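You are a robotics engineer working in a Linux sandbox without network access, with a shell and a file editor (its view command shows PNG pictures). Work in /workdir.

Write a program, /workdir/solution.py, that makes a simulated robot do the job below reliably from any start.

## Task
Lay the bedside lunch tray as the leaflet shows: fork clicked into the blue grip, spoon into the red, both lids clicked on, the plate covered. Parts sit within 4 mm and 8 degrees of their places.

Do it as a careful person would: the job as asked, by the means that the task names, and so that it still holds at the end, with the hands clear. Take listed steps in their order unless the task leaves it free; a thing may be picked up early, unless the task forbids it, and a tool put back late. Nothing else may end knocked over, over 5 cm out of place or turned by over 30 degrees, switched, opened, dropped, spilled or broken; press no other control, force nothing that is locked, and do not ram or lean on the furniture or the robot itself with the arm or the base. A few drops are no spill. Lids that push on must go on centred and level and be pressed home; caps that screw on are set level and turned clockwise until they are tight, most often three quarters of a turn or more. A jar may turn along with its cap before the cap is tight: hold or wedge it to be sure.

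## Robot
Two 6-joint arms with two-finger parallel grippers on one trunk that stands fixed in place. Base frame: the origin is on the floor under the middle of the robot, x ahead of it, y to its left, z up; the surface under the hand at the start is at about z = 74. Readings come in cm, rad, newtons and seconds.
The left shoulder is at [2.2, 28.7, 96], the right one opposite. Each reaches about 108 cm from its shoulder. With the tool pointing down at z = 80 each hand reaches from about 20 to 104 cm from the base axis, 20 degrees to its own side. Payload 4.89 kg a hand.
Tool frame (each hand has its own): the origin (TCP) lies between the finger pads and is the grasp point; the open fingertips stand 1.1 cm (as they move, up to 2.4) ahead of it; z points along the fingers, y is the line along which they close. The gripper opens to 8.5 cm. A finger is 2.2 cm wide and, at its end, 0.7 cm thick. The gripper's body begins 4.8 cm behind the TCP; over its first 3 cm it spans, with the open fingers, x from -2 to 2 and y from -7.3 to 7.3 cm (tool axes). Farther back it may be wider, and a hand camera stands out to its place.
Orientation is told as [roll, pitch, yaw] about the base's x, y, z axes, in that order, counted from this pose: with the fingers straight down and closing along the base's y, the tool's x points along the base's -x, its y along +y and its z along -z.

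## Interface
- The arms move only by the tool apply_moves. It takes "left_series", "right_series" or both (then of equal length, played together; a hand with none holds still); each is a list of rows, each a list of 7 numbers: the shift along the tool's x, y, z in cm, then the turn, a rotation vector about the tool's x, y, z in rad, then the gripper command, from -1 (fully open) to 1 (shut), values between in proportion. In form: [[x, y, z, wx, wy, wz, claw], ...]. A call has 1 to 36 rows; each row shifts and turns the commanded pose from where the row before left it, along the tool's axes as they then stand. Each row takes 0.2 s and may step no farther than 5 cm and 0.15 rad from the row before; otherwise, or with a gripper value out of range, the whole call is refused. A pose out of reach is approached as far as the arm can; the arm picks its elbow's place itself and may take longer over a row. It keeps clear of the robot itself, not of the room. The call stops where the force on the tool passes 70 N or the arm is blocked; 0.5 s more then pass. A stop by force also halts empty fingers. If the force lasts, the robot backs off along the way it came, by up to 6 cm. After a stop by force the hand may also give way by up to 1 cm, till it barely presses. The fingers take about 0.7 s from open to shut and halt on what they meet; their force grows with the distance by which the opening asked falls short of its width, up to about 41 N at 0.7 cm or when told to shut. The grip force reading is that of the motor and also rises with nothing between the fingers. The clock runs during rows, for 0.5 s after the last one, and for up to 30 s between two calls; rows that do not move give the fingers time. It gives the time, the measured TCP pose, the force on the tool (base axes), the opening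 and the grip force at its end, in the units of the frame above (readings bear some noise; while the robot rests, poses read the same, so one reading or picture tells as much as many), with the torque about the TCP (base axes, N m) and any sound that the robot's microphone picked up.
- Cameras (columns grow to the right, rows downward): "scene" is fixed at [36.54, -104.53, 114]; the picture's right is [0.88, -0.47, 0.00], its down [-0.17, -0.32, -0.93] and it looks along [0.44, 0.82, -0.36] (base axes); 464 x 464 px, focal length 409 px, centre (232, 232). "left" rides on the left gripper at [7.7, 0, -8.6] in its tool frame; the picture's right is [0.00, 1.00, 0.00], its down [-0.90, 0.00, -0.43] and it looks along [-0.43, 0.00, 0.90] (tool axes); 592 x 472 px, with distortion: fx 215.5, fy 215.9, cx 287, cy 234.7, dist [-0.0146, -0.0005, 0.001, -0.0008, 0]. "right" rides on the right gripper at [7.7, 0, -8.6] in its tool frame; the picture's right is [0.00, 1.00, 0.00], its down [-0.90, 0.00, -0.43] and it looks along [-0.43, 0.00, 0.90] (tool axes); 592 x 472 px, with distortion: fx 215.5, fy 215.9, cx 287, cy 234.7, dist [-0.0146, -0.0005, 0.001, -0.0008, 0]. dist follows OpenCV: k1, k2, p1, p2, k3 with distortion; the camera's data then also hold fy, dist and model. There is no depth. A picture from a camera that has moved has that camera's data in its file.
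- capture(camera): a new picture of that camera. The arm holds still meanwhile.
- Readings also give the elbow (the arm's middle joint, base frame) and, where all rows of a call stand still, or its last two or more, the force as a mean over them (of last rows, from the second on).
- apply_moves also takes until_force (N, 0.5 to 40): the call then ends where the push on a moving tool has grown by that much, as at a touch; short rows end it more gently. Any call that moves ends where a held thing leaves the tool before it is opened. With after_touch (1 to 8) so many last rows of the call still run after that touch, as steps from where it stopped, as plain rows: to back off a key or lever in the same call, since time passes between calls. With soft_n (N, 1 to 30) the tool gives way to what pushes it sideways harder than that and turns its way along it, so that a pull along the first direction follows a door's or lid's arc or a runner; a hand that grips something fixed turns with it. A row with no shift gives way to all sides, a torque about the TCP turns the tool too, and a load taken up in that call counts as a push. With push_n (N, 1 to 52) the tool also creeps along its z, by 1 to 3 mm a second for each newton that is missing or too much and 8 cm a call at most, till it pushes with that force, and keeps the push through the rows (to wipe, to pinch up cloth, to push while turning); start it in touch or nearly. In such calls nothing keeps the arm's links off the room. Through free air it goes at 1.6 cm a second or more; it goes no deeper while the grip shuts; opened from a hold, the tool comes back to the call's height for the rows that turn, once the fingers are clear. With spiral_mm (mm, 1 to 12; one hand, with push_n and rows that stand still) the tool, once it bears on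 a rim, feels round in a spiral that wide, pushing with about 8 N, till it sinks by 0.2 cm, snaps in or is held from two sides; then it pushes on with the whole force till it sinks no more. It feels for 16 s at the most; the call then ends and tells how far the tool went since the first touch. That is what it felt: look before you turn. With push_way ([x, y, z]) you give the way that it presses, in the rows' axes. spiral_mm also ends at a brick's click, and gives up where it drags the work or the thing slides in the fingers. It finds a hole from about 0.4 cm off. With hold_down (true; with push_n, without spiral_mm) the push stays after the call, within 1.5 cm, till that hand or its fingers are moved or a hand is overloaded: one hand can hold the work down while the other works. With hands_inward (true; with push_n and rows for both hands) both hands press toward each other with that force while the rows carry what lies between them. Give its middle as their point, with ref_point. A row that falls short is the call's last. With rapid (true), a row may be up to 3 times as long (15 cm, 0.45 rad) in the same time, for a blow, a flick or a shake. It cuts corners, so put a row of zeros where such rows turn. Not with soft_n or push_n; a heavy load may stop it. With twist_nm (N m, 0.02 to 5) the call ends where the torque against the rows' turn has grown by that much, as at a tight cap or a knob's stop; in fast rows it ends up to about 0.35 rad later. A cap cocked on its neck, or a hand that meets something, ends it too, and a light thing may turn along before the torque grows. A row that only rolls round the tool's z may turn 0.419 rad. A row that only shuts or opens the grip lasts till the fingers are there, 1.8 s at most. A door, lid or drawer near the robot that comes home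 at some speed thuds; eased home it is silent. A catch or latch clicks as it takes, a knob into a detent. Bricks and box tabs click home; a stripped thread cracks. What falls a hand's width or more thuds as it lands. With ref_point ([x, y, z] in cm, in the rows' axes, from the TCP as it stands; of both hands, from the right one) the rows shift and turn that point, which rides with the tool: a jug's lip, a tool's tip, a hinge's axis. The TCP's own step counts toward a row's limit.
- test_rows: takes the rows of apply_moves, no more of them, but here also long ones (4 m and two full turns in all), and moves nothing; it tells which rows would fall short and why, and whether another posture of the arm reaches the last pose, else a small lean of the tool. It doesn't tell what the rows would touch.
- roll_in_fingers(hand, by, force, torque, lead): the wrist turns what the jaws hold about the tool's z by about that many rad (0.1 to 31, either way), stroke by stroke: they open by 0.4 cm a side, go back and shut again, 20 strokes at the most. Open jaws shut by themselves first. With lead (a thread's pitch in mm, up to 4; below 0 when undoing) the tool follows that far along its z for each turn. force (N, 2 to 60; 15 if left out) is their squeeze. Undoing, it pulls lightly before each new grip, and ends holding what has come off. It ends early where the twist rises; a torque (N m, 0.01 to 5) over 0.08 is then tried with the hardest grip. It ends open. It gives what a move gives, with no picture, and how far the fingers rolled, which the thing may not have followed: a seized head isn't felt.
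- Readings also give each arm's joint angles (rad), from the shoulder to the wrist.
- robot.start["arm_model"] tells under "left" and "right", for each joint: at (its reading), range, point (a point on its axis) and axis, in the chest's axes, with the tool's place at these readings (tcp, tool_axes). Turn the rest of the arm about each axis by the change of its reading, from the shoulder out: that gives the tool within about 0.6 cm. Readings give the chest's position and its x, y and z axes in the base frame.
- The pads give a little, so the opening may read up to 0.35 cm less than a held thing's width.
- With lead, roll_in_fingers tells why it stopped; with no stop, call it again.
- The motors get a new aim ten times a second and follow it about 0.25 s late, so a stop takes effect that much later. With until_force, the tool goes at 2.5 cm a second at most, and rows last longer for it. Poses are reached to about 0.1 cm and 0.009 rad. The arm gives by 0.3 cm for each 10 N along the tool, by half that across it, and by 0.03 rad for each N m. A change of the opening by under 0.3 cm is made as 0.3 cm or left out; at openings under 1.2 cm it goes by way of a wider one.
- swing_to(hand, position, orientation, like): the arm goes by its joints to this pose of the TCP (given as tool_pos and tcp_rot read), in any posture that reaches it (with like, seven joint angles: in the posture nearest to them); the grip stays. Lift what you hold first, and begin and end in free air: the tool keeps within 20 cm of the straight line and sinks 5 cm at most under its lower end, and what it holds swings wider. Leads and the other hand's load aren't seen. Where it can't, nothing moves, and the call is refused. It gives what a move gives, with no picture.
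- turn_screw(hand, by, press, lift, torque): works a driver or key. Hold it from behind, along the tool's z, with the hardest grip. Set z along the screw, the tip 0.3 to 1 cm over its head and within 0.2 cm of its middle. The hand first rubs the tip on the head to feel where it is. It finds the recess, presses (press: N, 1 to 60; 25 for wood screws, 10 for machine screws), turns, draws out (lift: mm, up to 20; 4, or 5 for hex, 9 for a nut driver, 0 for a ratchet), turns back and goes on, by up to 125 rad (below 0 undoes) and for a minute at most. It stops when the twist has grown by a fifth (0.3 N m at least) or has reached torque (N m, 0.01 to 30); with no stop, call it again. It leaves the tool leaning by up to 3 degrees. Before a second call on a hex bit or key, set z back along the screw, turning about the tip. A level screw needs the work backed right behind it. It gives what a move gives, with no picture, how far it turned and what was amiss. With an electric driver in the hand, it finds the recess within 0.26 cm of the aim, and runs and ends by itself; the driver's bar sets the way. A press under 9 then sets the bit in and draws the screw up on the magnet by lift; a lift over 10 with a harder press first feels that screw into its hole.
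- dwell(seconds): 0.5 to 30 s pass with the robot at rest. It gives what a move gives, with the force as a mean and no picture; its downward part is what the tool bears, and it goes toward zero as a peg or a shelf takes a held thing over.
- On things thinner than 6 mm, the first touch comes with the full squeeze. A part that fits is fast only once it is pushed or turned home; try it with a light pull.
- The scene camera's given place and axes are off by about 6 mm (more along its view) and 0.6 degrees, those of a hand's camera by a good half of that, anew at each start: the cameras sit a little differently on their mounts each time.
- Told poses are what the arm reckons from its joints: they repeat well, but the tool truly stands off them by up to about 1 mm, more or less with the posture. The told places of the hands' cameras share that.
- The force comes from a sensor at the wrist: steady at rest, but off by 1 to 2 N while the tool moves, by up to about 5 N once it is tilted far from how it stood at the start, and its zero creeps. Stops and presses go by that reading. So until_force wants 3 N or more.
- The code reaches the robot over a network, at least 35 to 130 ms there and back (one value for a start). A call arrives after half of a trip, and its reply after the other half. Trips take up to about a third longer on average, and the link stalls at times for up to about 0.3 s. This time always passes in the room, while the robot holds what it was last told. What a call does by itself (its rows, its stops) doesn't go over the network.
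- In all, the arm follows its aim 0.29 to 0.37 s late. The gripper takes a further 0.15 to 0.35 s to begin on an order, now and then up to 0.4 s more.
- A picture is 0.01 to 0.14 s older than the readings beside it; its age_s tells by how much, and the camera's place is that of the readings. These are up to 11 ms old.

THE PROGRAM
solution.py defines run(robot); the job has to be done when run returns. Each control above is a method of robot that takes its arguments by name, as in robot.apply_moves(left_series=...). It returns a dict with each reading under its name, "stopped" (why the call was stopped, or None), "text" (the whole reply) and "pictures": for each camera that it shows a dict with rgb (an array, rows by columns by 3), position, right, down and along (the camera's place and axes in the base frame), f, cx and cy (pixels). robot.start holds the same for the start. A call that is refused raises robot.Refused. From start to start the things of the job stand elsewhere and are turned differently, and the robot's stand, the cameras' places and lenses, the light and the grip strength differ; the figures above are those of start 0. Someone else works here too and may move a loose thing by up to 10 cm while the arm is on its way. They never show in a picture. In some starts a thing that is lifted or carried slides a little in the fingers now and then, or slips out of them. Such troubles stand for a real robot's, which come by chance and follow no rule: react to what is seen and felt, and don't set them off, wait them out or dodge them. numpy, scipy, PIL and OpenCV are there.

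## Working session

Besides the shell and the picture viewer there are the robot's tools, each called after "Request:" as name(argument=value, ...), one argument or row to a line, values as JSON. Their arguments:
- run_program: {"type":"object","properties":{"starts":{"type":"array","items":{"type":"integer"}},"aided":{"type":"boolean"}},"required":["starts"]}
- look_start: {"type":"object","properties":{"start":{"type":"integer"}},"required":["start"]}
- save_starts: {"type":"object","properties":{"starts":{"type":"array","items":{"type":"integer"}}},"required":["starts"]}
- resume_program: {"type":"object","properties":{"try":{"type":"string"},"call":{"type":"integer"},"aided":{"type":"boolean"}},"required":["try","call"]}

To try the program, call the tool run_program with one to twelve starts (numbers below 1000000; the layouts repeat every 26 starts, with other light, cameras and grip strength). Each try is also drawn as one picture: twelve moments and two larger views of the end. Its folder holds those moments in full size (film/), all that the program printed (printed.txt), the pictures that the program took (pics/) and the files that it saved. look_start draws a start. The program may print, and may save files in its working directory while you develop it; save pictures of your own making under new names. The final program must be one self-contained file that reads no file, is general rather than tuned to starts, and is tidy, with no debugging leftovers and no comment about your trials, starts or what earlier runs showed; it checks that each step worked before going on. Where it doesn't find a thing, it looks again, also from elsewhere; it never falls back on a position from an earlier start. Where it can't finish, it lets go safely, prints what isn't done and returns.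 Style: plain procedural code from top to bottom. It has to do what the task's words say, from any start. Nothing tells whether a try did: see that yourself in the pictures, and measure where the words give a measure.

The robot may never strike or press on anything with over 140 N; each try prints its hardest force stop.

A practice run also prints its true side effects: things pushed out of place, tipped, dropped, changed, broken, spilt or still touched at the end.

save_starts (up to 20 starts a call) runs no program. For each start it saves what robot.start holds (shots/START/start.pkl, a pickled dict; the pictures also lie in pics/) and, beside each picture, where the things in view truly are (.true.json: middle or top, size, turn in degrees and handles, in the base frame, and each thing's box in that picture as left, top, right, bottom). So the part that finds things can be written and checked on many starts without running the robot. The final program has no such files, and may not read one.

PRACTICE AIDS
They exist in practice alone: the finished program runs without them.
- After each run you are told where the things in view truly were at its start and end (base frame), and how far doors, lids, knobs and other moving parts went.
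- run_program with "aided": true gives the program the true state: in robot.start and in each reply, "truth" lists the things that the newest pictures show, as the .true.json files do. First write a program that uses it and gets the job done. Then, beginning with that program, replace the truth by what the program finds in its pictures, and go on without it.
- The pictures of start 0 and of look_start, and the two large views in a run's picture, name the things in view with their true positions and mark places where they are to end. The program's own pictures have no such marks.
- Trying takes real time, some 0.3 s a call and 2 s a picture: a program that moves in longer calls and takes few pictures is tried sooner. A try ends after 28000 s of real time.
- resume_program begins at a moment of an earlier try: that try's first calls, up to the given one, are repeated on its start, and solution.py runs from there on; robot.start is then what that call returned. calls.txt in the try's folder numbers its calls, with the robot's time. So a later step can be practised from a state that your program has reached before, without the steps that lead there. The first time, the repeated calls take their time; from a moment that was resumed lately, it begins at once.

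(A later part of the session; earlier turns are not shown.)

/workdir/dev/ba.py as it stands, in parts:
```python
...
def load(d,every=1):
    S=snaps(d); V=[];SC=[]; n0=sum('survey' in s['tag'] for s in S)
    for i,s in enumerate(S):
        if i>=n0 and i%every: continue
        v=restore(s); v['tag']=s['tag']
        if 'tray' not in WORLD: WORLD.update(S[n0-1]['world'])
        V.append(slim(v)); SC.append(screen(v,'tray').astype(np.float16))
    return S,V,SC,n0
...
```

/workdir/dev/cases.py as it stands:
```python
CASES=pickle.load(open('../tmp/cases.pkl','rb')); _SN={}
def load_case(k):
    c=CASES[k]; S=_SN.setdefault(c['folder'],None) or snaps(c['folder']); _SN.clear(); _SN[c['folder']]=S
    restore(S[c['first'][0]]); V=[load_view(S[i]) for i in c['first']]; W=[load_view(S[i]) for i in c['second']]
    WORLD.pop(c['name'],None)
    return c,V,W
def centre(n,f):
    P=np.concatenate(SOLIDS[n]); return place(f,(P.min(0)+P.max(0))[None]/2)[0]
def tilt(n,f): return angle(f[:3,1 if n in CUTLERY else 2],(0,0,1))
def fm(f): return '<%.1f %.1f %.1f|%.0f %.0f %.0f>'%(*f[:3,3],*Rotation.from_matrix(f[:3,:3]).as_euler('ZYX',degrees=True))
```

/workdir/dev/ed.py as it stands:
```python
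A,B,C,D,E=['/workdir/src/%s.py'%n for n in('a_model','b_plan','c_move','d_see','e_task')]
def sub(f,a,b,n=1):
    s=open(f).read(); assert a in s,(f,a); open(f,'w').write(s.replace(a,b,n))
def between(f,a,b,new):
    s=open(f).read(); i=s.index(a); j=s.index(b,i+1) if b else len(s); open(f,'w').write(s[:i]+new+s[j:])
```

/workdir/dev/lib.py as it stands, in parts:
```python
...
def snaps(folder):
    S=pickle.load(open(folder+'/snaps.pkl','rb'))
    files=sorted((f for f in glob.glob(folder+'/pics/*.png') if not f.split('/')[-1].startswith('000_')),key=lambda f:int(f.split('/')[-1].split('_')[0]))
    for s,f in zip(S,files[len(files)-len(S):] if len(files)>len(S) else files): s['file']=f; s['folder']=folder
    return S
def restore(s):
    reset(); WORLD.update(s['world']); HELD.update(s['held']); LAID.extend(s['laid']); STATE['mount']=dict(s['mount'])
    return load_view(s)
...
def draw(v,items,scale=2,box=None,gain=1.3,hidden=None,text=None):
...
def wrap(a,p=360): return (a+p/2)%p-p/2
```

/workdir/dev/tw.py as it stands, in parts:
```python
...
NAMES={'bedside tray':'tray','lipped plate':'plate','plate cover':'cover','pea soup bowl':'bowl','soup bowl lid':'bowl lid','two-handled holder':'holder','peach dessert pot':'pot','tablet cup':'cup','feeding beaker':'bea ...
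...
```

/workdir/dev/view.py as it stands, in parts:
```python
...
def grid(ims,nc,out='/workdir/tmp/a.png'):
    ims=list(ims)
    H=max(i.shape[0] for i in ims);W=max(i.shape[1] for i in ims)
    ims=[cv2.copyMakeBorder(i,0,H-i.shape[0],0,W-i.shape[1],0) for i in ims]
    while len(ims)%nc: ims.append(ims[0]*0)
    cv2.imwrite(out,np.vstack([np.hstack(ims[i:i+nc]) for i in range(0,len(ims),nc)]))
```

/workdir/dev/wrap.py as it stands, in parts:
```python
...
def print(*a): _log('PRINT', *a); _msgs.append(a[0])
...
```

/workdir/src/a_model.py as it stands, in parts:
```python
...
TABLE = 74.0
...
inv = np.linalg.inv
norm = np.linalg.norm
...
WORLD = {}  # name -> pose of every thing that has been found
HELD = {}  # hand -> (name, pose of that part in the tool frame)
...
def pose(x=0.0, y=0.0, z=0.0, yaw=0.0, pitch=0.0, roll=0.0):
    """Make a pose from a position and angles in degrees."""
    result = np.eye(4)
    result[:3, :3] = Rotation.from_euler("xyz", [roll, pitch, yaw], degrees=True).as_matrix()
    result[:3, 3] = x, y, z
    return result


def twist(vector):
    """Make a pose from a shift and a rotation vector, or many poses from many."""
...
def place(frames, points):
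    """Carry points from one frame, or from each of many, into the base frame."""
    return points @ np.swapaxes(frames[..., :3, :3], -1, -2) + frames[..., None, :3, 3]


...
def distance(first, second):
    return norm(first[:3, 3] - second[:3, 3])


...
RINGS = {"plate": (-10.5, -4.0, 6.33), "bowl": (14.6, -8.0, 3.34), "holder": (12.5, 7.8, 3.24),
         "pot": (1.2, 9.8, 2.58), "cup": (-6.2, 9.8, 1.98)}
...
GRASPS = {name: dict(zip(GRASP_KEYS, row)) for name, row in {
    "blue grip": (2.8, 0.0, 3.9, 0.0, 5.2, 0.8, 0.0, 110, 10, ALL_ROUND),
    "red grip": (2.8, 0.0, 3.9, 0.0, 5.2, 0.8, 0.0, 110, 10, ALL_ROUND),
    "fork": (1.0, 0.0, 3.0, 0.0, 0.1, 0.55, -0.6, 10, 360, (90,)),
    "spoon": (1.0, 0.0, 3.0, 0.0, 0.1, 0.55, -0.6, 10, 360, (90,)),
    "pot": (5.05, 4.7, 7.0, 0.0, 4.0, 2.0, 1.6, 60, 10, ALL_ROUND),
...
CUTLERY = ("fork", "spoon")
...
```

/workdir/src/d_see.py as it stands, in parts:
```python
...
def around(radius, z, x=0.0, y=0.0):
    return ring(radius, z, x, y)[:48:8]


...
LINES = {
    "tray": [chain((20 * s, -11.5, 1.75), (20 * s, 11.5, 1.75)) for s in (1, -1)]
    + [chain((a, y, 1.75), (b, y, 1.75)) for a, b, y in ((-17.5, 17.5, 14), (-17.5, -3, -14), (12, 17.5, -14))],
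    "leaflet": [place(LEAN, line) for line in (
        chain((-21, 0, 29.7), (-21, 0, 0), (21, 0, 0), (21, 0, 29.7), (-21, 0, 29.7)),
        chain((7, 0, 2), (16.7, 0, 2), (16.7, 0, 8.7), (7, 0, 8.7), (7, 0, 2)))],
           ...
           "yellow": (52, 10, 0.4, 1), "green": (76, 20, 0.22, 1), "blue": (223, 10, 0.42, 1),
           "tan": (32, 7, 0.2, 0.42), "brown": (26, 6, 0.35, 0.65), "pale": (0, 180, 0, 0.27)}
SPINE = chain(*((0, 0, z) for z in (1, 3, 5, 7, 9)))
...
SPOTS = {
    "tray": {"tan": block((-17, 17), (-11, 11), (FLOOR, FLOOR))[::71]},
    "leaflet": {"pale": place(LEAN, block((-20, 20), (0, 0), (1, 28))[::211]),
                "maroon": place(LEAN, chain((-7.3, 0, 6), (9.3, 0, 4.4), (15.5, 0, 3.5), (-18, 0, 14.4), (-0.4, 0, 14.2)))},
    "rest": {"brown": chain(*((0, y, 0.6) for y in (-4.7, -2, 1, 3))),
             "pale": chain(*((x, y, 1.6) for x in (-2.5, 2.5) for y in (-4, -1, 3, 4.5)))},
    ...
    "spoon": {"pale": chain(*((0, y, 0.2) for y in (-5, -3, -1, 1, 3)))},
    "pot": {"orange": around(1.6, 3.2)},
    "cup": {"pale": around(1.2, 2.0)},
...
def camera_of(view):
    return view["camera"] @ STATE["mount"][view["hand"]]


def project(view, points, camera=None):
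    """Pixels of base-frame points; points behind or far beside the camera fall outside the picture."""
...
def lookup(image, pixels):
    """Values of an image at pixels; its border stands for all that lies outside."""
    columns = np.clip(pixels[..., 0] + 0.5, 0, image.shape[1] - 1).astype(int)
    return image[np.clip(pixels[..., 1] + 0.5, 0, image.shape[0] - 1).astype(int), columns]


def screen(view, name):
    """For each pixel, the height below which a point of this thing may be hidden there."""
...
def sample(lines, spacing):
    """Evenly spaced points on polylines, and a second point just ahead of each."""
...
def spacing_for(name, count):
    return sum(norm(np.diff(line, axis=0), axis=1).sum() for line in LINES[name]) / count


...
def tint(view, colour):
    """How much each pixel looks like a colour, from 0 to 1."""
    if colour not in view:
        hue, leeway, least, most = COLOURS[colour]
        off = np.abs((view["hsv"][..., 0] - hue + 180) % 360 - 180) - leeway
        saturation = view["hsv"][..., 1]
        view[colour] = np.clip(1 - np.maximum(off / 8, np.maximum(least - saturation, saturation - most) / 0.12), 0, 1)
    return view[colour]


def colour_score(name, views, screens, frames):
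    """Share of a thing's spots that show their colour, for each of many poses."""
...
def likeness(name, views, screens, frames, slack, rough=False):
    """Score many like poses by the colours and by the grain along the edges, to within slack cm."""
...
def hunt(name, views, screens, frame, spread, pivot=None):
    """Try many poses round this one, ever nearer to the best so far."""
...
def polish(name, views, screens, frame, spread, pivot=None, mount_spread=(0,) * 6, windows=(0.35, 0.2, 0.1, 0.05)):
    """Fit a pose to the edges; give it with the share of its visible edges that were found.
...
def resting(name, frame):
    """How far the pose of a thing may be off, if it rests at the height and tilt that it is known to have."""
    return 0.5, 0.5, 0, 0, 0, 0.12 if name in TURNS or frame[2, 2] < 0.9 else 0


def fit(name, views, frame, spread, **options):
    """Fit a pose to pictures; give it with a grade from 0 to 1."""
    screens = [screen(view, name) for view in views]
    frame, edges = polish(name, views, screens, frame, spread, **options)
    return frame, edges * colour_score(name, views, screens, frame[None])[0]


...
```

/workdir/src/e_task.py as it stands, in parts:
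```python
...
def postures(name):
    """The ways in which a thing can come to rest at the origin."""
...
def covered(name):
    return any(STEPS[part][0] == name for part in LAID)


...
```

View /workdir/tmp/a.png

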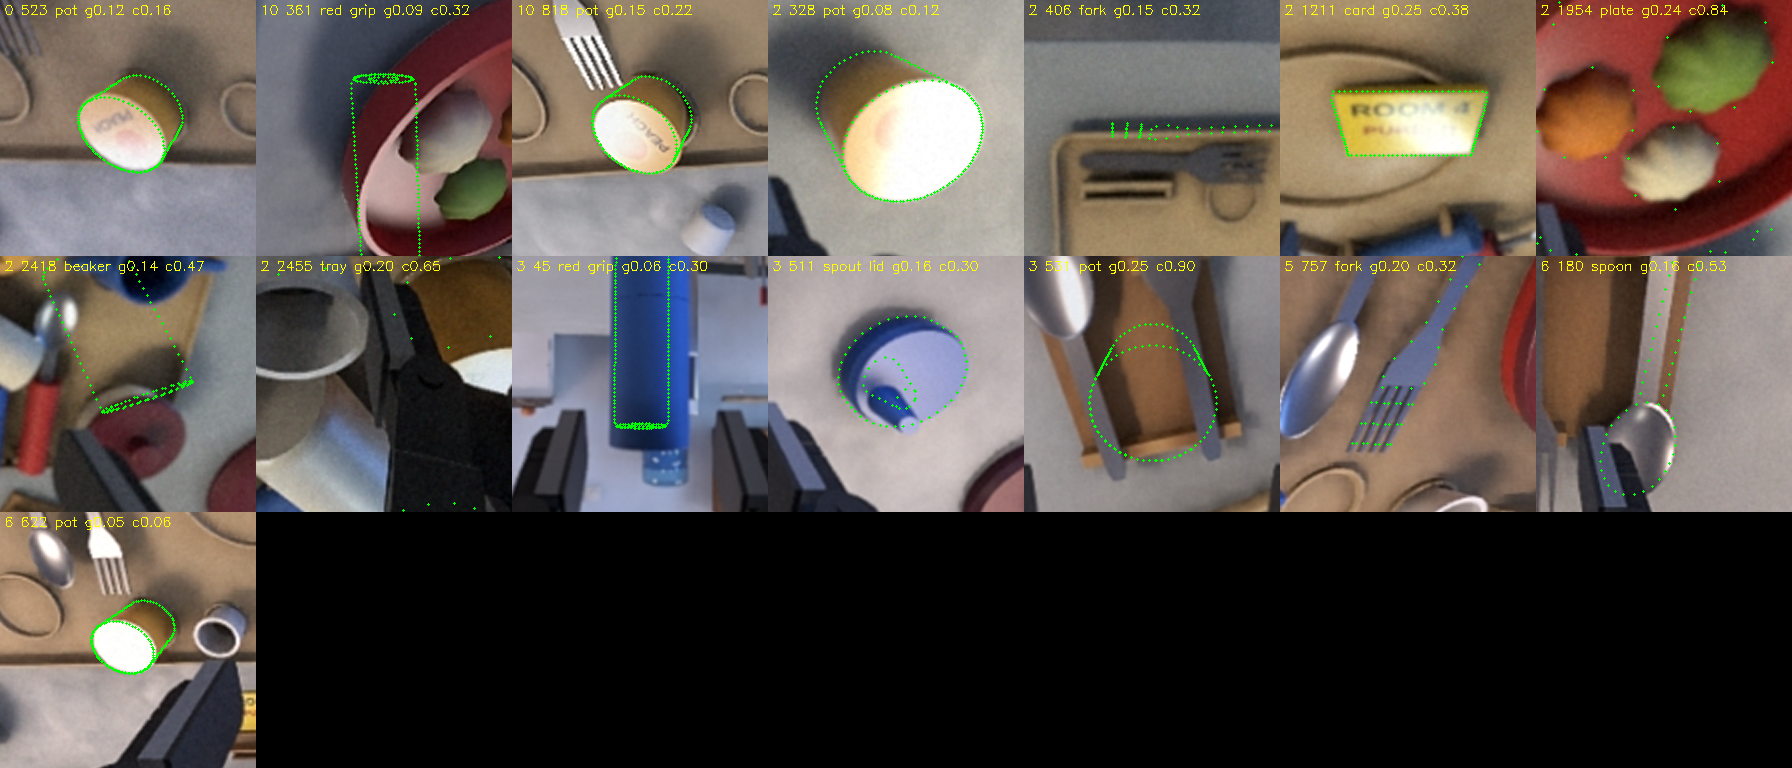

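```bash
cd /workdir/dev; cat > judge.py <<'EOF'
from lib import *
# end state from the last truth of each thing
Z={'plate':76.3,'bowl':77.05,'holder':77.2,'pot':76.9,'cup':76.2,'card':77.2,'cover':79.85,'beaker':79.7,'bowl lid':80.2,'spout lid':85.0,'fork':76.7,'spoon':76.5}
UV={'plate':RINGS['plate'],'cover':RINGS['plate'],'bowl':RINGS['bowl'],'bowl lid':RINGS['bowl'],'holder':RINGS['holder'],'beaker':RINGS['holder'],'spout lid':RINGS['holder'],'pot':RINGS['pot'],'cup':RINGS['cup'],'card':(-14.5,10),'fork':(1.8,-0.85),'spoon':(6.6,-1.15)}
def judge(T):
    tr=T['bedside tray']; F=pose(*tr['centre'][:2],74,tr['yaw']); out=[]
    for k,t in T.items():
        n=tw.NAMES.get(k)
        if n not in UV: continue
        u=place(inv(F),np.array([t['centre']]))[0]; e=u[:2]-UV[n][:2]; dz=t['centre'][2]-Z[n]; dy=wrap(t['yaw']-tr['yaw']+180*(n in CUTLERY),GRASPS[n]['period']) if GRASPS[n]['period']>10 else 0
        tl=t['tilt']-90*(n in CUTLERY)
        out.append('%s%s(%.2f %.2f %.1f%s%s)'%('!!' if norm(e)>.35 or abs(dz)>.15 or abs(dy)>5 or abs(tl)>4 else '',n,*e,dz,' y%d'%dy if dy else '',' t%d'%tl if tl else ''))
    return ' '.join(out)
for d in sorted(sum((glob.glob('../runs/'+a) for a in sys.argv[1:]),[])):
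    T={}
    for s in snaps(d):
        for t in s['truth'] or []: T[t['name']]=t
    print(d[8:],judge(T))
EOF
python judge.py '020_*' '021_*'
```

```text
020_start0 !!plate(-0.55 -0.49 1.7 t16) bowl(0.08 0.11 0.0) holder(0.03 0.04 0.0 y4) pot(-0.04 0.05 0.0) cup(-0.04 -0.11 0.0) !!cover(-31.77 22.34 -3.0) beaker(0.03 0.14 0.0) !!card(3.75 14.14 0.1 y-19) !!fork(42.73 -10.60 -0.9 y-76) spoon(-0.05 -0.22 0.0) bowl lid(0.08 0.11 0.0) !!spout lid(13.68 -12.39 -9.3 y-26)
020_start1 plate(-0.03 0.02 0.0 y3) bowl(0.04 -0.05 0.0) holder(0.07 0.02 0.0 y-1) pot(0.03 0.02 0.0) cup(-0.07 0.09 0.0) cover(-0.14 0.21 0.1) beaker(0.17 0.02 0.0) !!card(11.01 12.54 0.1 y-11) !!fork(-2.93 -3.27 -1.8 y179 t-1) !!spoon(36.97 -2.49 -1.0 y-109) bowl lid(0.04 -0.05 0.0) !!spout lid(0.17 0.02 0.0 y-37)
020_start4 plate(-0.07 0.08 0.0 y4) !!bowl(-0.34 -0.15 0.5 t9) holder(0.04 0.08 0.0 y-1) pot(-0.03 -0.02 0.0) cup(0.07 0.01 0.0) cover(-0.17 0.19 0.1) beaker(0.04 -0.02 0.0) !!card(-0.19 -3.84 -2.3 y-180 t90) !!fork(17.75 -2.29 -0.5 y-41 t-10) spoon(-0.02 -0.26 0.0) !!bowl lid(-0.75 -0.44 0.4 t9) !!spout lid(0.04 -0.02 0.0 y-55)
021_start0 plate(0.06 0.22 0.0 y1) bowl(-0.06 0.05 0.0) holder(0.17 0.02 0.0) pot(0.13 -0.08 0.0) cup(0.13 0.10 0.0) !!cover(0.26 0.32 0.1) beaker(0.27 0.02 0.0) !!card(0.17 -2.45 -1.6 y-1 t106) !!fork(4.92 -0.33 0.1) !!spoon(15.05 -1.67 -2.2 y-180) bowl lid(-0.06 0.05 0.0) spout lid(0.27 0.02 0.0 y-3)
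021_start10 plate(0.07 -0.06 0.0 y2) bowl(0.11 0.12 0.0) holder(-0.07 0.06 0.0 y1) !!pot(0.10 -0.26 0.3 t8) !!cup(6.43 9.82 -0.4 t83) cover(0.17 -0.07 0.1) beaker(-0.17 0.07 0.0) card(-0.00 -0.13 0.0) !!fork(2.46 1.93 -1.8 y-180 t-1) !!spoon(33.47 -6.26 -1.0 y-87) bowl lid(0.11 0.12 0.0) spout lid(-0.17 0.07 0.0 y3)
021_start2 !!plate(-0.08 -0.22 0.5 y3 t5) bowl(-0.04 -0.06 0.0) !!holder(-0.06 -0.12 0.0 y-8) pot(-0.03 0.08 0.0) !!cup(0.17 -0.09 0.2 t7) !!cover(47.09 -14.14 -3.0) beaker(-0.07 -0.22 0.0) !!card(4.89 -10.63 -2.0 y58 t89) !!fork(-14.39 13.17 -1.5 y-89) !!spoon(0.07 -0.37 0.0) bowl lid(-0.04 -0.06 0.0) spout lid(-0.07 -0.22 0.0)
021_start3 plate(-0.04 -0.15 0.0 y-1) bowl(-0.01 0.10 0.0) holder(-0.02 0.09 0.0 y1) !!pot(10.33 11.66 -0.7) cup(-0.10 -0.02 0.0) cover(-0.04 -0.15 0.1) beaker(0.08 0.10 0.0) card(-0.13 -0.10 0.0) !!fork(28.86 -7.53 -0.9 y-102) !!spoon(24.81 -2.27 -1.0 y-102) bowl lid(-0.01 0.10 0.0) spout lid(0.08 0.10 0.0)
021_start5 plate(-0.00 0.10 0.0 y-2) bowl(-0.00 0.10 0.0) holder(0.00 -0.00 0.0) !!pot(-0.10 8.20 -0.5 t85) cup(-0.10 0.10 0.0) cover(-0.10 0.10 0.1) beaker(0.00 -0.10 0.0) card(-0.10 0.00 0.0) !!fork(0.00 -0.35 0.0) !!spoon(0.10 -0.35 0.0) bowl lid(-0.00 0.10 0.0) spout lid(0.00 -0.10 0.0 y-1)
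021_start6 plate(0.13 0.08 0.0 y-1) bowl(-0.04 0.04 0.0) holder(-0.16 -0.01 0.0) pot(-0.03 -0.02 0.0) cup(-0.13 0.11 0.0) cover(0.03 -0.02 0.1) beaker(-0.16 -0.01 0.0) !!card(6.77 11.04 -3.0 y2 t90) fork(0.08 -0.28 0.0) !!spoon(-0.13 -0.36 0.0) bowl lid(-0.04 0.04 0.0) spout lid(-0.16 -0.01 0.0 y-1)
```

View /workdir/start0/pics/000_scene.png

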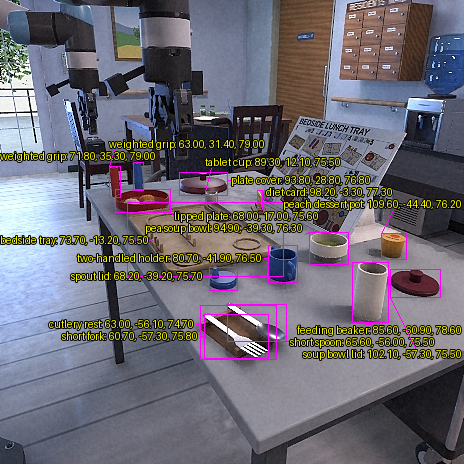

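```bash
cd /workdir; ls start0 start0/pics; cat start0/pics/000_scene.json | head -c 600; ls shots 2>/dev/null | head -40 | tr '\n' ' '; head -c 1500 shots/0/pics/*scene*.true.json
```

```text
start0:
pics

start0/pics:
000_left.json
000_left.png
000_right.json
000_right.png
000_scene.json
000_scene.png
{"position": [36.54, -104.53, 114.0], "right": [0.8832, -0.469, 0.0], "down": [-0.1703, -0.3206, -0.9318], "along": [0.437, 0.8229, -0.363], "f": 408.9, "cx": 232.0, "cy": 232.0, "age_s": 0.093}0 1 10 11 12 13 14 15 16 17 18 19 2 20 21 22 23 24 25 3 4 5 6 7 8 9 {"time_s": 0.0, "things": [{"name": "bedside tray", "centre": [73.7, -13.2, 75.5], "size": [40.0, 28.0, 2.9], "yaw": -92.0, "tilt": 0, "foot_top_z": [74.0, 76.9], "box": [127, 202, 283, 276]}, {"name": "lipped plate", "centre": [68.0, 17.0, 75.6], "size": [16.6, 16.6, 3.2], "yaw": -90.0, "tilt": 0, "foot_top_z": [74.0, 77.2], "box": [115, 189, 170, 212]}, {"name": "pea soup bowl", "centre": [94.9, -39.3, 76.3], "size": [8.4, 8.4, 4.7], "yaw": -8.0, "tilt": 0, "foot_top_z": [74.0, 78.7], "box": [309, 232, 348, 264]}, {"name": "two-handled holder", "centre": [80.7, -41.9, 76.5], "size": [12.3, 5.8, 5.0], "yaw": -101.0, "tilt": 0, "foot_top_z": [74.0, 79.0], "box": [268, 245, 297, 282]}, {"name": "peach dessert pot", "centre": [109.6, -44.4, 76.2], "size": [5.2, 5.2, 4.4], "yaw": -67.0, "tilt": 0, "foot_top_z": [74.0, 78.4], "box": [381, 233, 406, 259]}, {"name": "tablet cup", "centre": [89.3, 12.1, 75.5], "size": [4.0, 4.0, 3.0], "yaw": 108.0, "tilt": 0, "foot_top_z": [74.0, 77.0], "box": [205, 191, 217, 202]}, {"name": "plate cover", "centre": [93.8, 28.8, 76.8], "size": [17.6, 17.6, 5.5], "yaw": 51.0, "tilt": 0, "foot_top_z": [74.0, 79.5], "box": [179, 172, 227, 195]}, {"name": "feeding beaker", "centre": [85.6, -60.9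, 78.6], "size": [4.9, 4.9, 9.2], "yaw": 171.0, "tilt": 0, "foot_top_z": [74.0, 83.2], "box": [352, 262, 388, 322]}, {"name": "diet card", "centre": [98.2, -3.3, 77.3], "size": [6.0, 0.4, 5.0], "yaw": -111.0, "tilt": 0, "foot_top_z": [74.8, 79.8], "box": [257, 19
```

```bash
cd /workdir/dev; cat > t_grade.py <<'EOF'
exec(open('lib.py').read()); exec(open('cases.py').read())
TN={v:k for k,v in tw.NAMES.items()}; TN['blue grip']=TN['red grip']='weighted grip'
rng=np.random.default_rng(1); R=[]
def feats(n,v,f):
    sc=[screen(v,n)]; f,e=polish(n,[v],sc,f,resting(n,f))
    pts=place(f,sample(LINES[n],spacing_for(n,40))[0]); vis=(lookup(sc[0],project(v,pts))<pts[:,2]).mean()
    c=colour_score(n,[v],sc,f[None])[0]
    hs={}
    for col,sp in SPOTS[n].items():
        p=place(f,sp); px=project(v,p); fr=lookup(sc[0],px)<p[:,2]; hs[col]=lookup(v['hsv'],px)[fr]
    return dict(e=e,c=c,vis=vis,d=distance(camera_of(v),f),hs=hs)
for d in sorted(sum((glob.glob('../runs/'+a) for a in sys.argv[2:]),[])):
    S=[s for s in snaps(d) if 'survey' not in s['tag']]
    for k in rng.choice(len(S),min(len(S),int(sys.argv[1])),replace=False):
        s=S[k]; v=restore(s)
        for n in list(WORLD):
            if n not in TN or n in('rest','stand','leaflet') or covered(n): continue
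            T=[t for t in s['truth'] if t['name']==TN[n] and norm(centre(n,WORLD[n])-t['centre'])<.35 and abs(tilt(n,WORLD[n])-t['tilt'])<4]
            if not T or distance(camera_of(v),WORLD[n])>48: continue
            a=feats(n,v,WORLD[n])
            if a['vis']<.35: continue
            R.append(dict(a,n=n,true=1,d0=d,id=s['id'],held=n in [x for x,_ in HELD.values()]))
            th=rng.uniform(0,6.28); r=rng.uniform(4,10); b=feats(n,v,pose(r*np.cos(th),r*np.sin(th))@WORLD[n])
            if b['vis']>.35: R.append(dict(b,n=n,true=0,d0=d,id=s['id'],held=False))
pickle.dump(R,open('../tmp/grade%s.pkl'%sys.argv[2][:3],'wb'))
EOF
(time python t_grade.py 60 '020_*') 2>&1 | tail -3 & (time python t_grade.py 45 '021_*') 2>&1 | tail -3; wait
cat > t_grade2.py <<'EOF'
import pickle,numpy as np,glob
np.set_printoptions(precision=2,suppress=True,linewidth=200)
R=sum((pickle.load(open(f,'rb')) for f in glob.glob('../tmp/grade0*.pkl')),[])
for n in sorted({r['n'] for r in R}):
    lim=.35 if n=='tray' else .7
    T=[r for r in R if r['n']==n and r['true'] and r['vis']>lim];F=[r for r in R if r['n']==n and not r['true'] and r['vis']>lim]
    print('%-10s %3d e'%(n,len(T)),np.percentile([r['e'] for r in T],[0,2,10,50]),'c',np.percentile([r['c'] for r in T],[0,2,10,50]),'| false e',np.percentile([r['e'] for r in F],[50,90,100]),'c',np.percentile([r['c'] for r in F],[50,90]))
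EOF
python t_grade2.py
```

```text
real	0m22.188s
user	0m21.392s
sys	0m0.408s
real	0m51.873s
user	0m50.480s
sys	0m0.628s
beaker      32 e [0.23 0.26 0.5  0.65] c [0.15 0.15 0.75 0.88] | false e [0.14 0.21 0.39] c [0.88 0.88]
blue grip  137 e [0.1  0.52 0.65 0.74] c [0.3  0.65 0.77 0.88] | false e [0.17 0.32 0.47] c [0.08 0.45]
bowl        35 e [0.22 0.4  0.53 0.7 ] c [0.24 0.4  0.73 0.89] | false e [0.14 0.2  0.24] c [0.45 0.47]
bowl lid    52 e [0.55 0.57 0.59 0.7 ] c [0.11 0.69 0.86 0.9 ] | false e [0.11 0.24 0.45] c [0.3  0.42]
card        88 e [0.14 0.2  0.63 0.75] c [0.04 0.04 0.69 0.84] | false e [0.23 0.38 0.58] c [0.04 0.31]
cover       50 e [0.47 0.48 0.5  0.61] c [0.33 0.38 0.52 0.82] | false e [0.12 0.21 0.29] c [0.46 0.65]
cup        158 e [0.39 0.55 0.61 0.75] c [0.3  0.74 0.88 0.9 ] | false e [0.15 0.26 0.42] c [0.88 0.9 ]
fork        54 e [0.44 0.5  0.58 0.65] c [0.41 0.42 0.76 0.82] | false e [0.14 0.24 0.3 ] c [0.55 0.88]
holder      65 e [0.43 0.47 0.53 0.62] c [0.72 0.85 0.88 0.94] | false e [0.15 0.22 0.26] c [0.12 0.39]
plate       43 e [0.5  0.56 0.6  0.66] c [0.8  0.8  0.82 0.89] | false e [0.18 0.23 0.28] c [0.14 0.25]
pot        117 e [0.48 0.59 0.63 0.74] c [0.04 0.19 0.6  0.9 ] | false e [0.17 0.26 0.31] c [0.15 0.57]
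red grip    56 e [0.63 0.64 0.66 0.74] c [0.65 0.77 0.86 0.88] | false e [0.14 0.26 0.35] c [0.05 0.4 ]
spoon       23 e [0.58 0.59 0.66 0.7 ] c [0.77 0.8  0.82 0.88] | false e [0.18 0.31 0.36] c [0.66 0.88]
spout lid  116 e [0.32 0.44 0.49 0.59] c [0.19 0.26 0.49 0.9 ] | false e [0.11 0.21 0.31] c [0.04 0.19]
tray         9 e [0.67 0.67 0.68 0.7 ] c [0.55 0.6  0.81 0.94] | false e [0.17 0.25 0.32] c [0.81 0.92]
```

```bash
cd /workdir/dev; cat > t_grade3.py <<'EOF'
import pickle,numpy as np,glob
np.set_printoptions(precision=2,suppress=True,linewidth=200)
R=sum((pickle.load(open(f,'rb')) for f in glob.glob('../tmp/grade0*.pkl')),[])
cnt={}
for r in R:
    if r['true'] and r['c']<.55 and r['e']>.4 and r['vis']>.6:
        cnt[r['n'],r['d0']]=cnt.get((r['n'],r['d0']),0)+1
        if cnt[r['n'],r['d0']]<2: print(r['n'],r['d0'][9:],r['id'],'c%.2f'%r['c'],{k:(len(h),np.median((h+[30,0,0])%360-[30,0,0],0)) for k,h in r['hs'].items() if len(h)})
EOF
python t_grade3.py | sed 's/array//g' | cut -c1-150
```

```text
cover 20_start0 91 c0.39 {'maroon': (10, ([305.6 ,   0.34,   0.32]))}
pot 20_start1 254 c0.52 {'orange': (6, ([26.23,  0.57,  0.52]))}
spout lid 20_start1 166 c0.19 {'blue': (6, ([230.4 ,   0.22,   0.66]))}
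cover 20_start4 849 c0.29 {'maroon': (10, ([235.73,   0.4 ,   0.22]))}
spout lid 20_start4 649 c0.24 {'blue': (6, ([226.19,   0.31,   0.71]))}
pot 21_start0 637 c0.04 {'orange': (6, ([36.71,  0.04,  0.98]))}
cover 21_start0 1027 c0.54 {'maroon': (12, ([104.03,   0.33,   0.36]))}
spout lid 21_start0 1538 c0.49 {'blue': (3, ([228.55,   0.38,   0.58]))}
card 21_start0 176 c0.35 {'yellow': (6, ([45.52,  0.27,  0.57]))}
bowl 21_start0 313 c0.45 {'green': (6, ([210.37,   0.11,   0.6 ])), 'pale': (4, ([8.98, 0.1 , 0.49]))}
cup 21_start0 474 c0.30 {}
cover 21_start10 700 c0.54 {'maroon': (12, ([117.77,   0.31,   0.37]))}
blue grip 21_start10 609 c0.30 {}
spoon 21_start2 522 c0.44 {'pale': (2, ([218.65,   0.32,   0.5 ]))}
pot 21_start2 130 c0.42 {'orange': (6, ([38.52,  0.35,  0.98]))}
spout lid 21_start2 2399 c0.50 {'blue': (6, ([223.26,   0.37,   0.64]))}
spout lid 21_start3 342 c0.42 {'blue': (6, ([228.91,   0.34,   0.8 ]))}
bowl lid 21_start3 1007 c0.11 {'maroon': (6, ([308.72,   0.17,   0.44]))}
fork 21_start5 263 c0.43 {'pale': (2, ([227.  ,   0.33,   0.46]))}
cover 21_start5 60 c0.47 {'maroon': (10, ([145.02,   0.39,   0.34]))}
bowl 21_start6 449 c0.45 {'green': (6, ([227.44,   0.09,   0.74])), 'pale': (4, ([26.82,  0.08,  0.76]))}
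pot 21_start6 669 c0.19 {'orange': (6, ([30.17,  0.14,  0.86]))}
cover 21_start6 541 c0.44 {'maroon': (7, ([255.38,   0.39,   0.33]))}
spout lid 21_start6 855 c0.51 {'blue': (6, ([229.91,   0.39,   0.51]))}
```

```bash
cd /workdir/dev; cp -r ../src ../tmp/src_v2; python - <<'EOF'
from ed import *
sub(D,'''        saturation = view["hsv"][..., 1]
        view[colour] = np.clip(1 - np.maximum(off / 8, np.maximum(least - saturation, saturation - most) / 0.12), 0, 1)
''','''        _, saturation, value = cv2.split(view["hsv"])
        alike = 1 - np.maximum(off / 8, np.maximum(least - saturation, saturation - most) / 0.15)
        view[colour] = np.clip(alike, 0.55 * ((value > 0.9) & (saturation < 0.25)), 1)
''')
sub(D,'"""How much each pixel looks like a colour, from 0 to 1."""','"""How much each pixel looks like a colour, from 0 to 1; glare may be any colour."""')
sub(D,'"pot": {"orange": around(1.6, 3.2)}','"pot": {"orange": np.r_[around(1.6, 3.2), around(1.6, 0.8)]}')
sub(D,'"pale": (0, 180, 0, 0.27)','"pale": (0, 180, 0, 0.29)')
sub(D,'return frame, edges * colour_score(name, views, screens, frame[None])[0]','return frame, edges * (0.7 + 0.3 * colour_score(name, views, screens, frame[None])[0])')
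EOF
cat > t_c2.py <<'EOF'
exec(open('lib.py').read()); exec(open('cases.py').read())
def scan(name, views, screens, frames, radius, step):
    line = np.arange(-int(radius / step), int(radius / step) + 1) * step
    shifts = twist(np.stack(np.meshgrid(line, line, 0, 0, 0, 0), -1).reshape(-1, 6))
    scores=[]
    for frame in frames:
        s=likeness(name, views, screens, shifts @ frame, step, True)
        g=s.reshape(len(line),-1).astype(np.float32)
        dx,dy=frame[:2,1]*5/step
        o=[cv2.warpAffine(g,np.array([[1,0,k*dx],[0,1,k*dy]]),g.shape,borderMode=cv2.BORDER_REPLICATE) for k in(1,-1)]
        scores.append((g-W0*np.maximum(np.maximum(*o),0)).ravel())
    scores=np.array(scores); fits = []
    while len(fits) < 6 and scores.max() > 0:
        which, where = np.unravel_index(scores.argmax(), scores.shape)
        fits.append((shifts[where] @ frames[which],scores.max()))
        scores[:, norm(shifts[:, :2, 3] - shifts[where, :2, 3], axis=1) < 1.5] = 0
    return fits
W0=.6
for k in map(int,sys.argv[1:]):
    c,V,W=load_case(k); n=c['name']; t=c['truth']
    sc=[screen(v,n) for v in V]
    x,y=c['last'][:2]
    frames=[pose(x,y,TABLE+z)@way for z in (0.1,0.8,1.6,2.6) for way in postures(n)]
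    print(k,n)
    for r,s in scan(n,V,sc,frames,12,.6):
        sp=(.3,.8,.4,.1,.04,.06)
        f3,g=fit(n,V,hunt(n,V,sc,r,sp,r),sp,pivot=r)
        print('    ',fm(r),'%.2f'%s,'->',fm(f3),'%.2f'%g,'%.2f'%likeness(n,V,sc,f3[None],.1,True)[0],'%.1f'%norm(centre(n,f3)-t['centre']))
EOF
python t_c2.py 1 2 13 19 > ../tmp/o1 & python t_c2.py 26 35 51 50 > ../tmp/o2; wait; cat ../tmp/o1 ../tmp/o2
```

```text
1 fork
     <74.8 -24.2 75.6|-108 0 0> 0.21 -> <75.1 -24.1 75.1|-108 1 3> 0.67 0.50 0.1
     <72.4 -17.0 76.6|90 0 0> 0.18 -> <71.5 -17.4 77.0|89 4 -3> 0.22 0.26 8.3
     <86.8 -20.6 75.6|6 0 0> 0.18 -> <86.7 -21.0 75.2|3 4 1> 0.38 0.42 11.9
     <85.6 -6.2 75.6|18 0 0> 0.17 -> <87.1 -7.2 75.3|3 1 3> 0.35 0.39 21.0
     <86.8 -23.0 75.6|174 0 0> 0.17 -> <87.0 -23.5 74.9|180 -7 -3> 0.37 0.45 11.6
     <71.8 -14.6 76.6|102 0 0> 0.16 -> <70.3 -15.3 76.5|98 0 5> 0.17 0.23 10.6
2 spoon
     <75.4 -24.2 74.8|-108 0 0> 0.28 -> <75.2 -24.1 75.1|-108 -3 2> 0.57 0.49 11.7
     <77.2 -24.2 74.8|-96 0 0> 0.20 -> <77.5 -24.8 75.2|-106 2 2> 0.48 0.40 12.2
     <65.8 -32.6 74.8|72 0 0> 0.19 -> <65.7 -32.1 74.4|79 -2 4> 0.36 0.32 5.5
     <71.8 -23.0 74.8|72 0 0> 0.19 -> <72.7 -23.3 75.0|69 -2 14> 0.38 0.39 11.7
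     <73.6 -22.4 74.1|54 0 0> 0.18 -> <73.7 -23.4 74.3|60 -3 3> 0.35 0.33 11.9
     <70.0 -22.4 74.8|72 0 0> 0.17 -> <70.3 -22.5 74.9|72 -1 -3> 0.54 0.43 12.3
13 fork
     <78.1 -14.4 74.8|-84 0 0> 0.28 -> <78.6 -14.0 75.0|-87 -1 -2> 0.71 0.58 0.3
     <88.9 -1.8 75.6|24 0 0> 0.22 -> <90.2 -2.7 75.5|8 -2 5> 0.41 0.49 16.1
     <91.3 -16.2 75.6|12 0 0> 0.22 -> <91.3 -15.6 74.8|4 1 -3> 0.48 0.54 12.5
     <82.9 -13.2 74.1|102 0 0> 0.22 -> <82.1 -13.4 74.4|100 -8 -4> 0.34 0.35 3.0
     <87.1 -2.4 76.6|12 0 0> 0.21 -> <88.2 -2.1 77.5|11 7 -2> 0.35 0.40 15.5
     <91.3 -18.0 75.6|180 0 0> 0.20 -> <91.5 -18.9 75.0|-175 -13 -3> 0.45 0.58 13.8
19 fork
     <62.6 -5.0 74.8|-174 0 0> 0.31 -> <62.4 -6.7 74.3|-173 2 -4> 0.42 0.40 1.2
     <63.2 -6.8 74.1|180 0 0> 0.23 -> <62.4 -6.7 74.3|-173 2 -4> 0.42 0.41 1.2
     <64.4 -5.0 74.1|180 0 0> 0.21 -> <63.1 -6.4 73.6|-179 -2 -11> 0.39 0.36 1.9
     <60.2 -8.0 74.8|-6 0 0> 0.21 -> <60.3 -7.2 74.4|0 2 -2> 0.41 0.46 2.8
     <62.6 -8.6 74.1|0 0 0> 0.21 -> <62.9 -8.0 75.1|-2 0 1> 0.63 0.49 0.1
     <60.2 -3.2 74.8|-174 0 0> 0.21 -> <60.4 -2.9 75.0|-177 2 -11> 0.43 0.46 5.1
26 fork
     <62.7 -7.0 74.8|-174 0 0> 0.32 -> <62.0 -7.6 74.9|-179 8 -7> 0.45 0.40 1.4
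     <62.7 -5.2 74.8|-174 0 0> 0.27 -> <62.1 -8.1 74.0|-175 -2 -18> 0.45 0.45 1.4
     <62.7 -9.4 74.8|6 0 0> 0.26 -> <62.2 -9.4 74.5|4 4 8> 0.50 0.46 0.6
     <60.3 -5.8 74.1|-174 0 0> 0.24 -> <60.5 -5.1 74.2|-178 -3 -3> 0.46 0.53 4.4
     <60.3 -4.0 74.1|-174 0 0> 0.23 -> <60.5 -5.8 74.2|-178 -4 -3> 0.46 0.53 3.8
     <60.3 -8.2 74.1|-6 0 0> 0.23 -> <60.4 -7.8 74.2|-2 -2 -5> 0.44 0.52 2.9
35 fork
     <66.9 -38.6 75.6|162 0 0> 0.28 -> <67.1 -38.2 75.5|164 4 2> 0.37 0.39 5.6
     <67.5 -36.8 74.8|144 0 0> 0.21 -> <67.0 -38.4 75.5|163 2 2> 0.36 0.43 5.5
     <63.3 -35.6 74.1|144 0 0> 0.21 -> <63.1 -35.6 73.6|146 -6 4> 0.27 0.28 4.4
     <61.5 -39.2 75.6|162 0 0> 0.21 -> <61.6 -39.2 75.5|164 1 -1> 0.69 0.45 0.1
     <71.1 -41.0 74.1|-42 0 0> 0.20 -> <71.2 -40.7 74.6|-43 7 -3> 0.23 0.27 10.0
     <65.7 -42.2 74.8|-24 0 0> 0.19 -> <65.0 -42.9 75.8|-26 2 -12> 0.31 0.32 4.8
51 fork
     <78.2 -11.3 74.8|-96 0 0> 0.31 -> <78.3 -11.0 74.8|-98 1 -1> 0.80 0.63 0.0
     <76.4 -10.7 75.6|-96 0 0> 0.21 -> <78.3 -11.1 74.8|-98 -2 -1> 0.80 0.63 0.0
     <87.8 -11.3 74.1|18 0 0> 0.20 -> <87.1 -11.0 74.2|11 11 5> 0.36 0.34 8.6
     <80.0 -11.9 74.8|78 0 0> 0.18 -> <78.0 -11.0 74.8|82 -1 -1> 0.37 0.24 0.9
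     <86.6 -12.5 75.6|12 0 0> 0.18 -> <86.5 -11.5 74.9|10 5 1> 0.40 0.36 7.9
     <86.6 -0.5 75.6|174 0 0> 0.17 -> <86.3 -1.2 75.0|-179 -1 -1> 0.46 0.43 12.3
50 spoon
     <65.6 -46.8 75.6|162 0 0> 0.26 -> <65.3 -47.2 75.5|162 -2 -1> 0.81 0.68 0.2
     <60.2 -46.2 75.6|156 0 0> 0.20 -> <60.5 -45.8 75.5|161 -1 -2> 0.59 0.44 4.9
     <58.4 -46.2 74.1|168 0 0> 0.19 -> <59.0 -45.4 73.4|167 3 7> 0.31 0.22 6.8
     <65.0 -48.6 75.6|162 0 0> 0.19 -> <65.3 -47.2 75.5|162 -2 -1> 0.81 0.68 0.2
     <59.6 -44.4 74.1|174 0 0> 0.16 -> <59.0 -45.4 73.5|168 9 8> 0.31 0.23 6.8
     <59.6 -48.0 75.6|156 0 0> 0.16 -> <60.5 -45.7 75.5|160 5 -2> 0.59 0.46 4.9
```

```bash
cd /workdir/dev; cat > t_c3.py <<'EOF'
exec(open('lib.py').read()); exec(open('cases.py').read())
ims=[]
for k in (2,26,13):
    c,V,W=load_case(k); n=c['name']; t=c['truth']
    f=pose(*t['centre'],t['yaw']+180)@pose(*-centre(n,np.eye(4)))@pose(z=.1)
    sp=(.2,.2,.2,.05,.03,.03); f,g=fit(n,V,f,sp,pivot=f); print(fm(f),g,[round(fit(n,[v],f,(.01,)*3+(0,0,0))[1],2) for v in V])
    ims+=[draw(v,[(n,f)],3,box=440,gain=1) for v in V]
grid(ims,4)
EOF
python t_c3.py
```

```text
<70.5 -34.8 74.2|88 -1 1> 0.35805278116690115 [np.float64(0.31), np.float64(0.2), np.float64(0.42), np.float64(0.27)]
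<62.5 -9.5 75.1|1 -1 1> 0.6427478332020037 [np.float64(0.6), np.float64(0.54), np.float64(0.46), np.float64(0.55)]
<78.9 -14.0 75.0|93 0 1> 0.4216224163655234 [np.float64(0.35), np.float64(0.32), np.float64(0.37), np.float64(0.35)]
```

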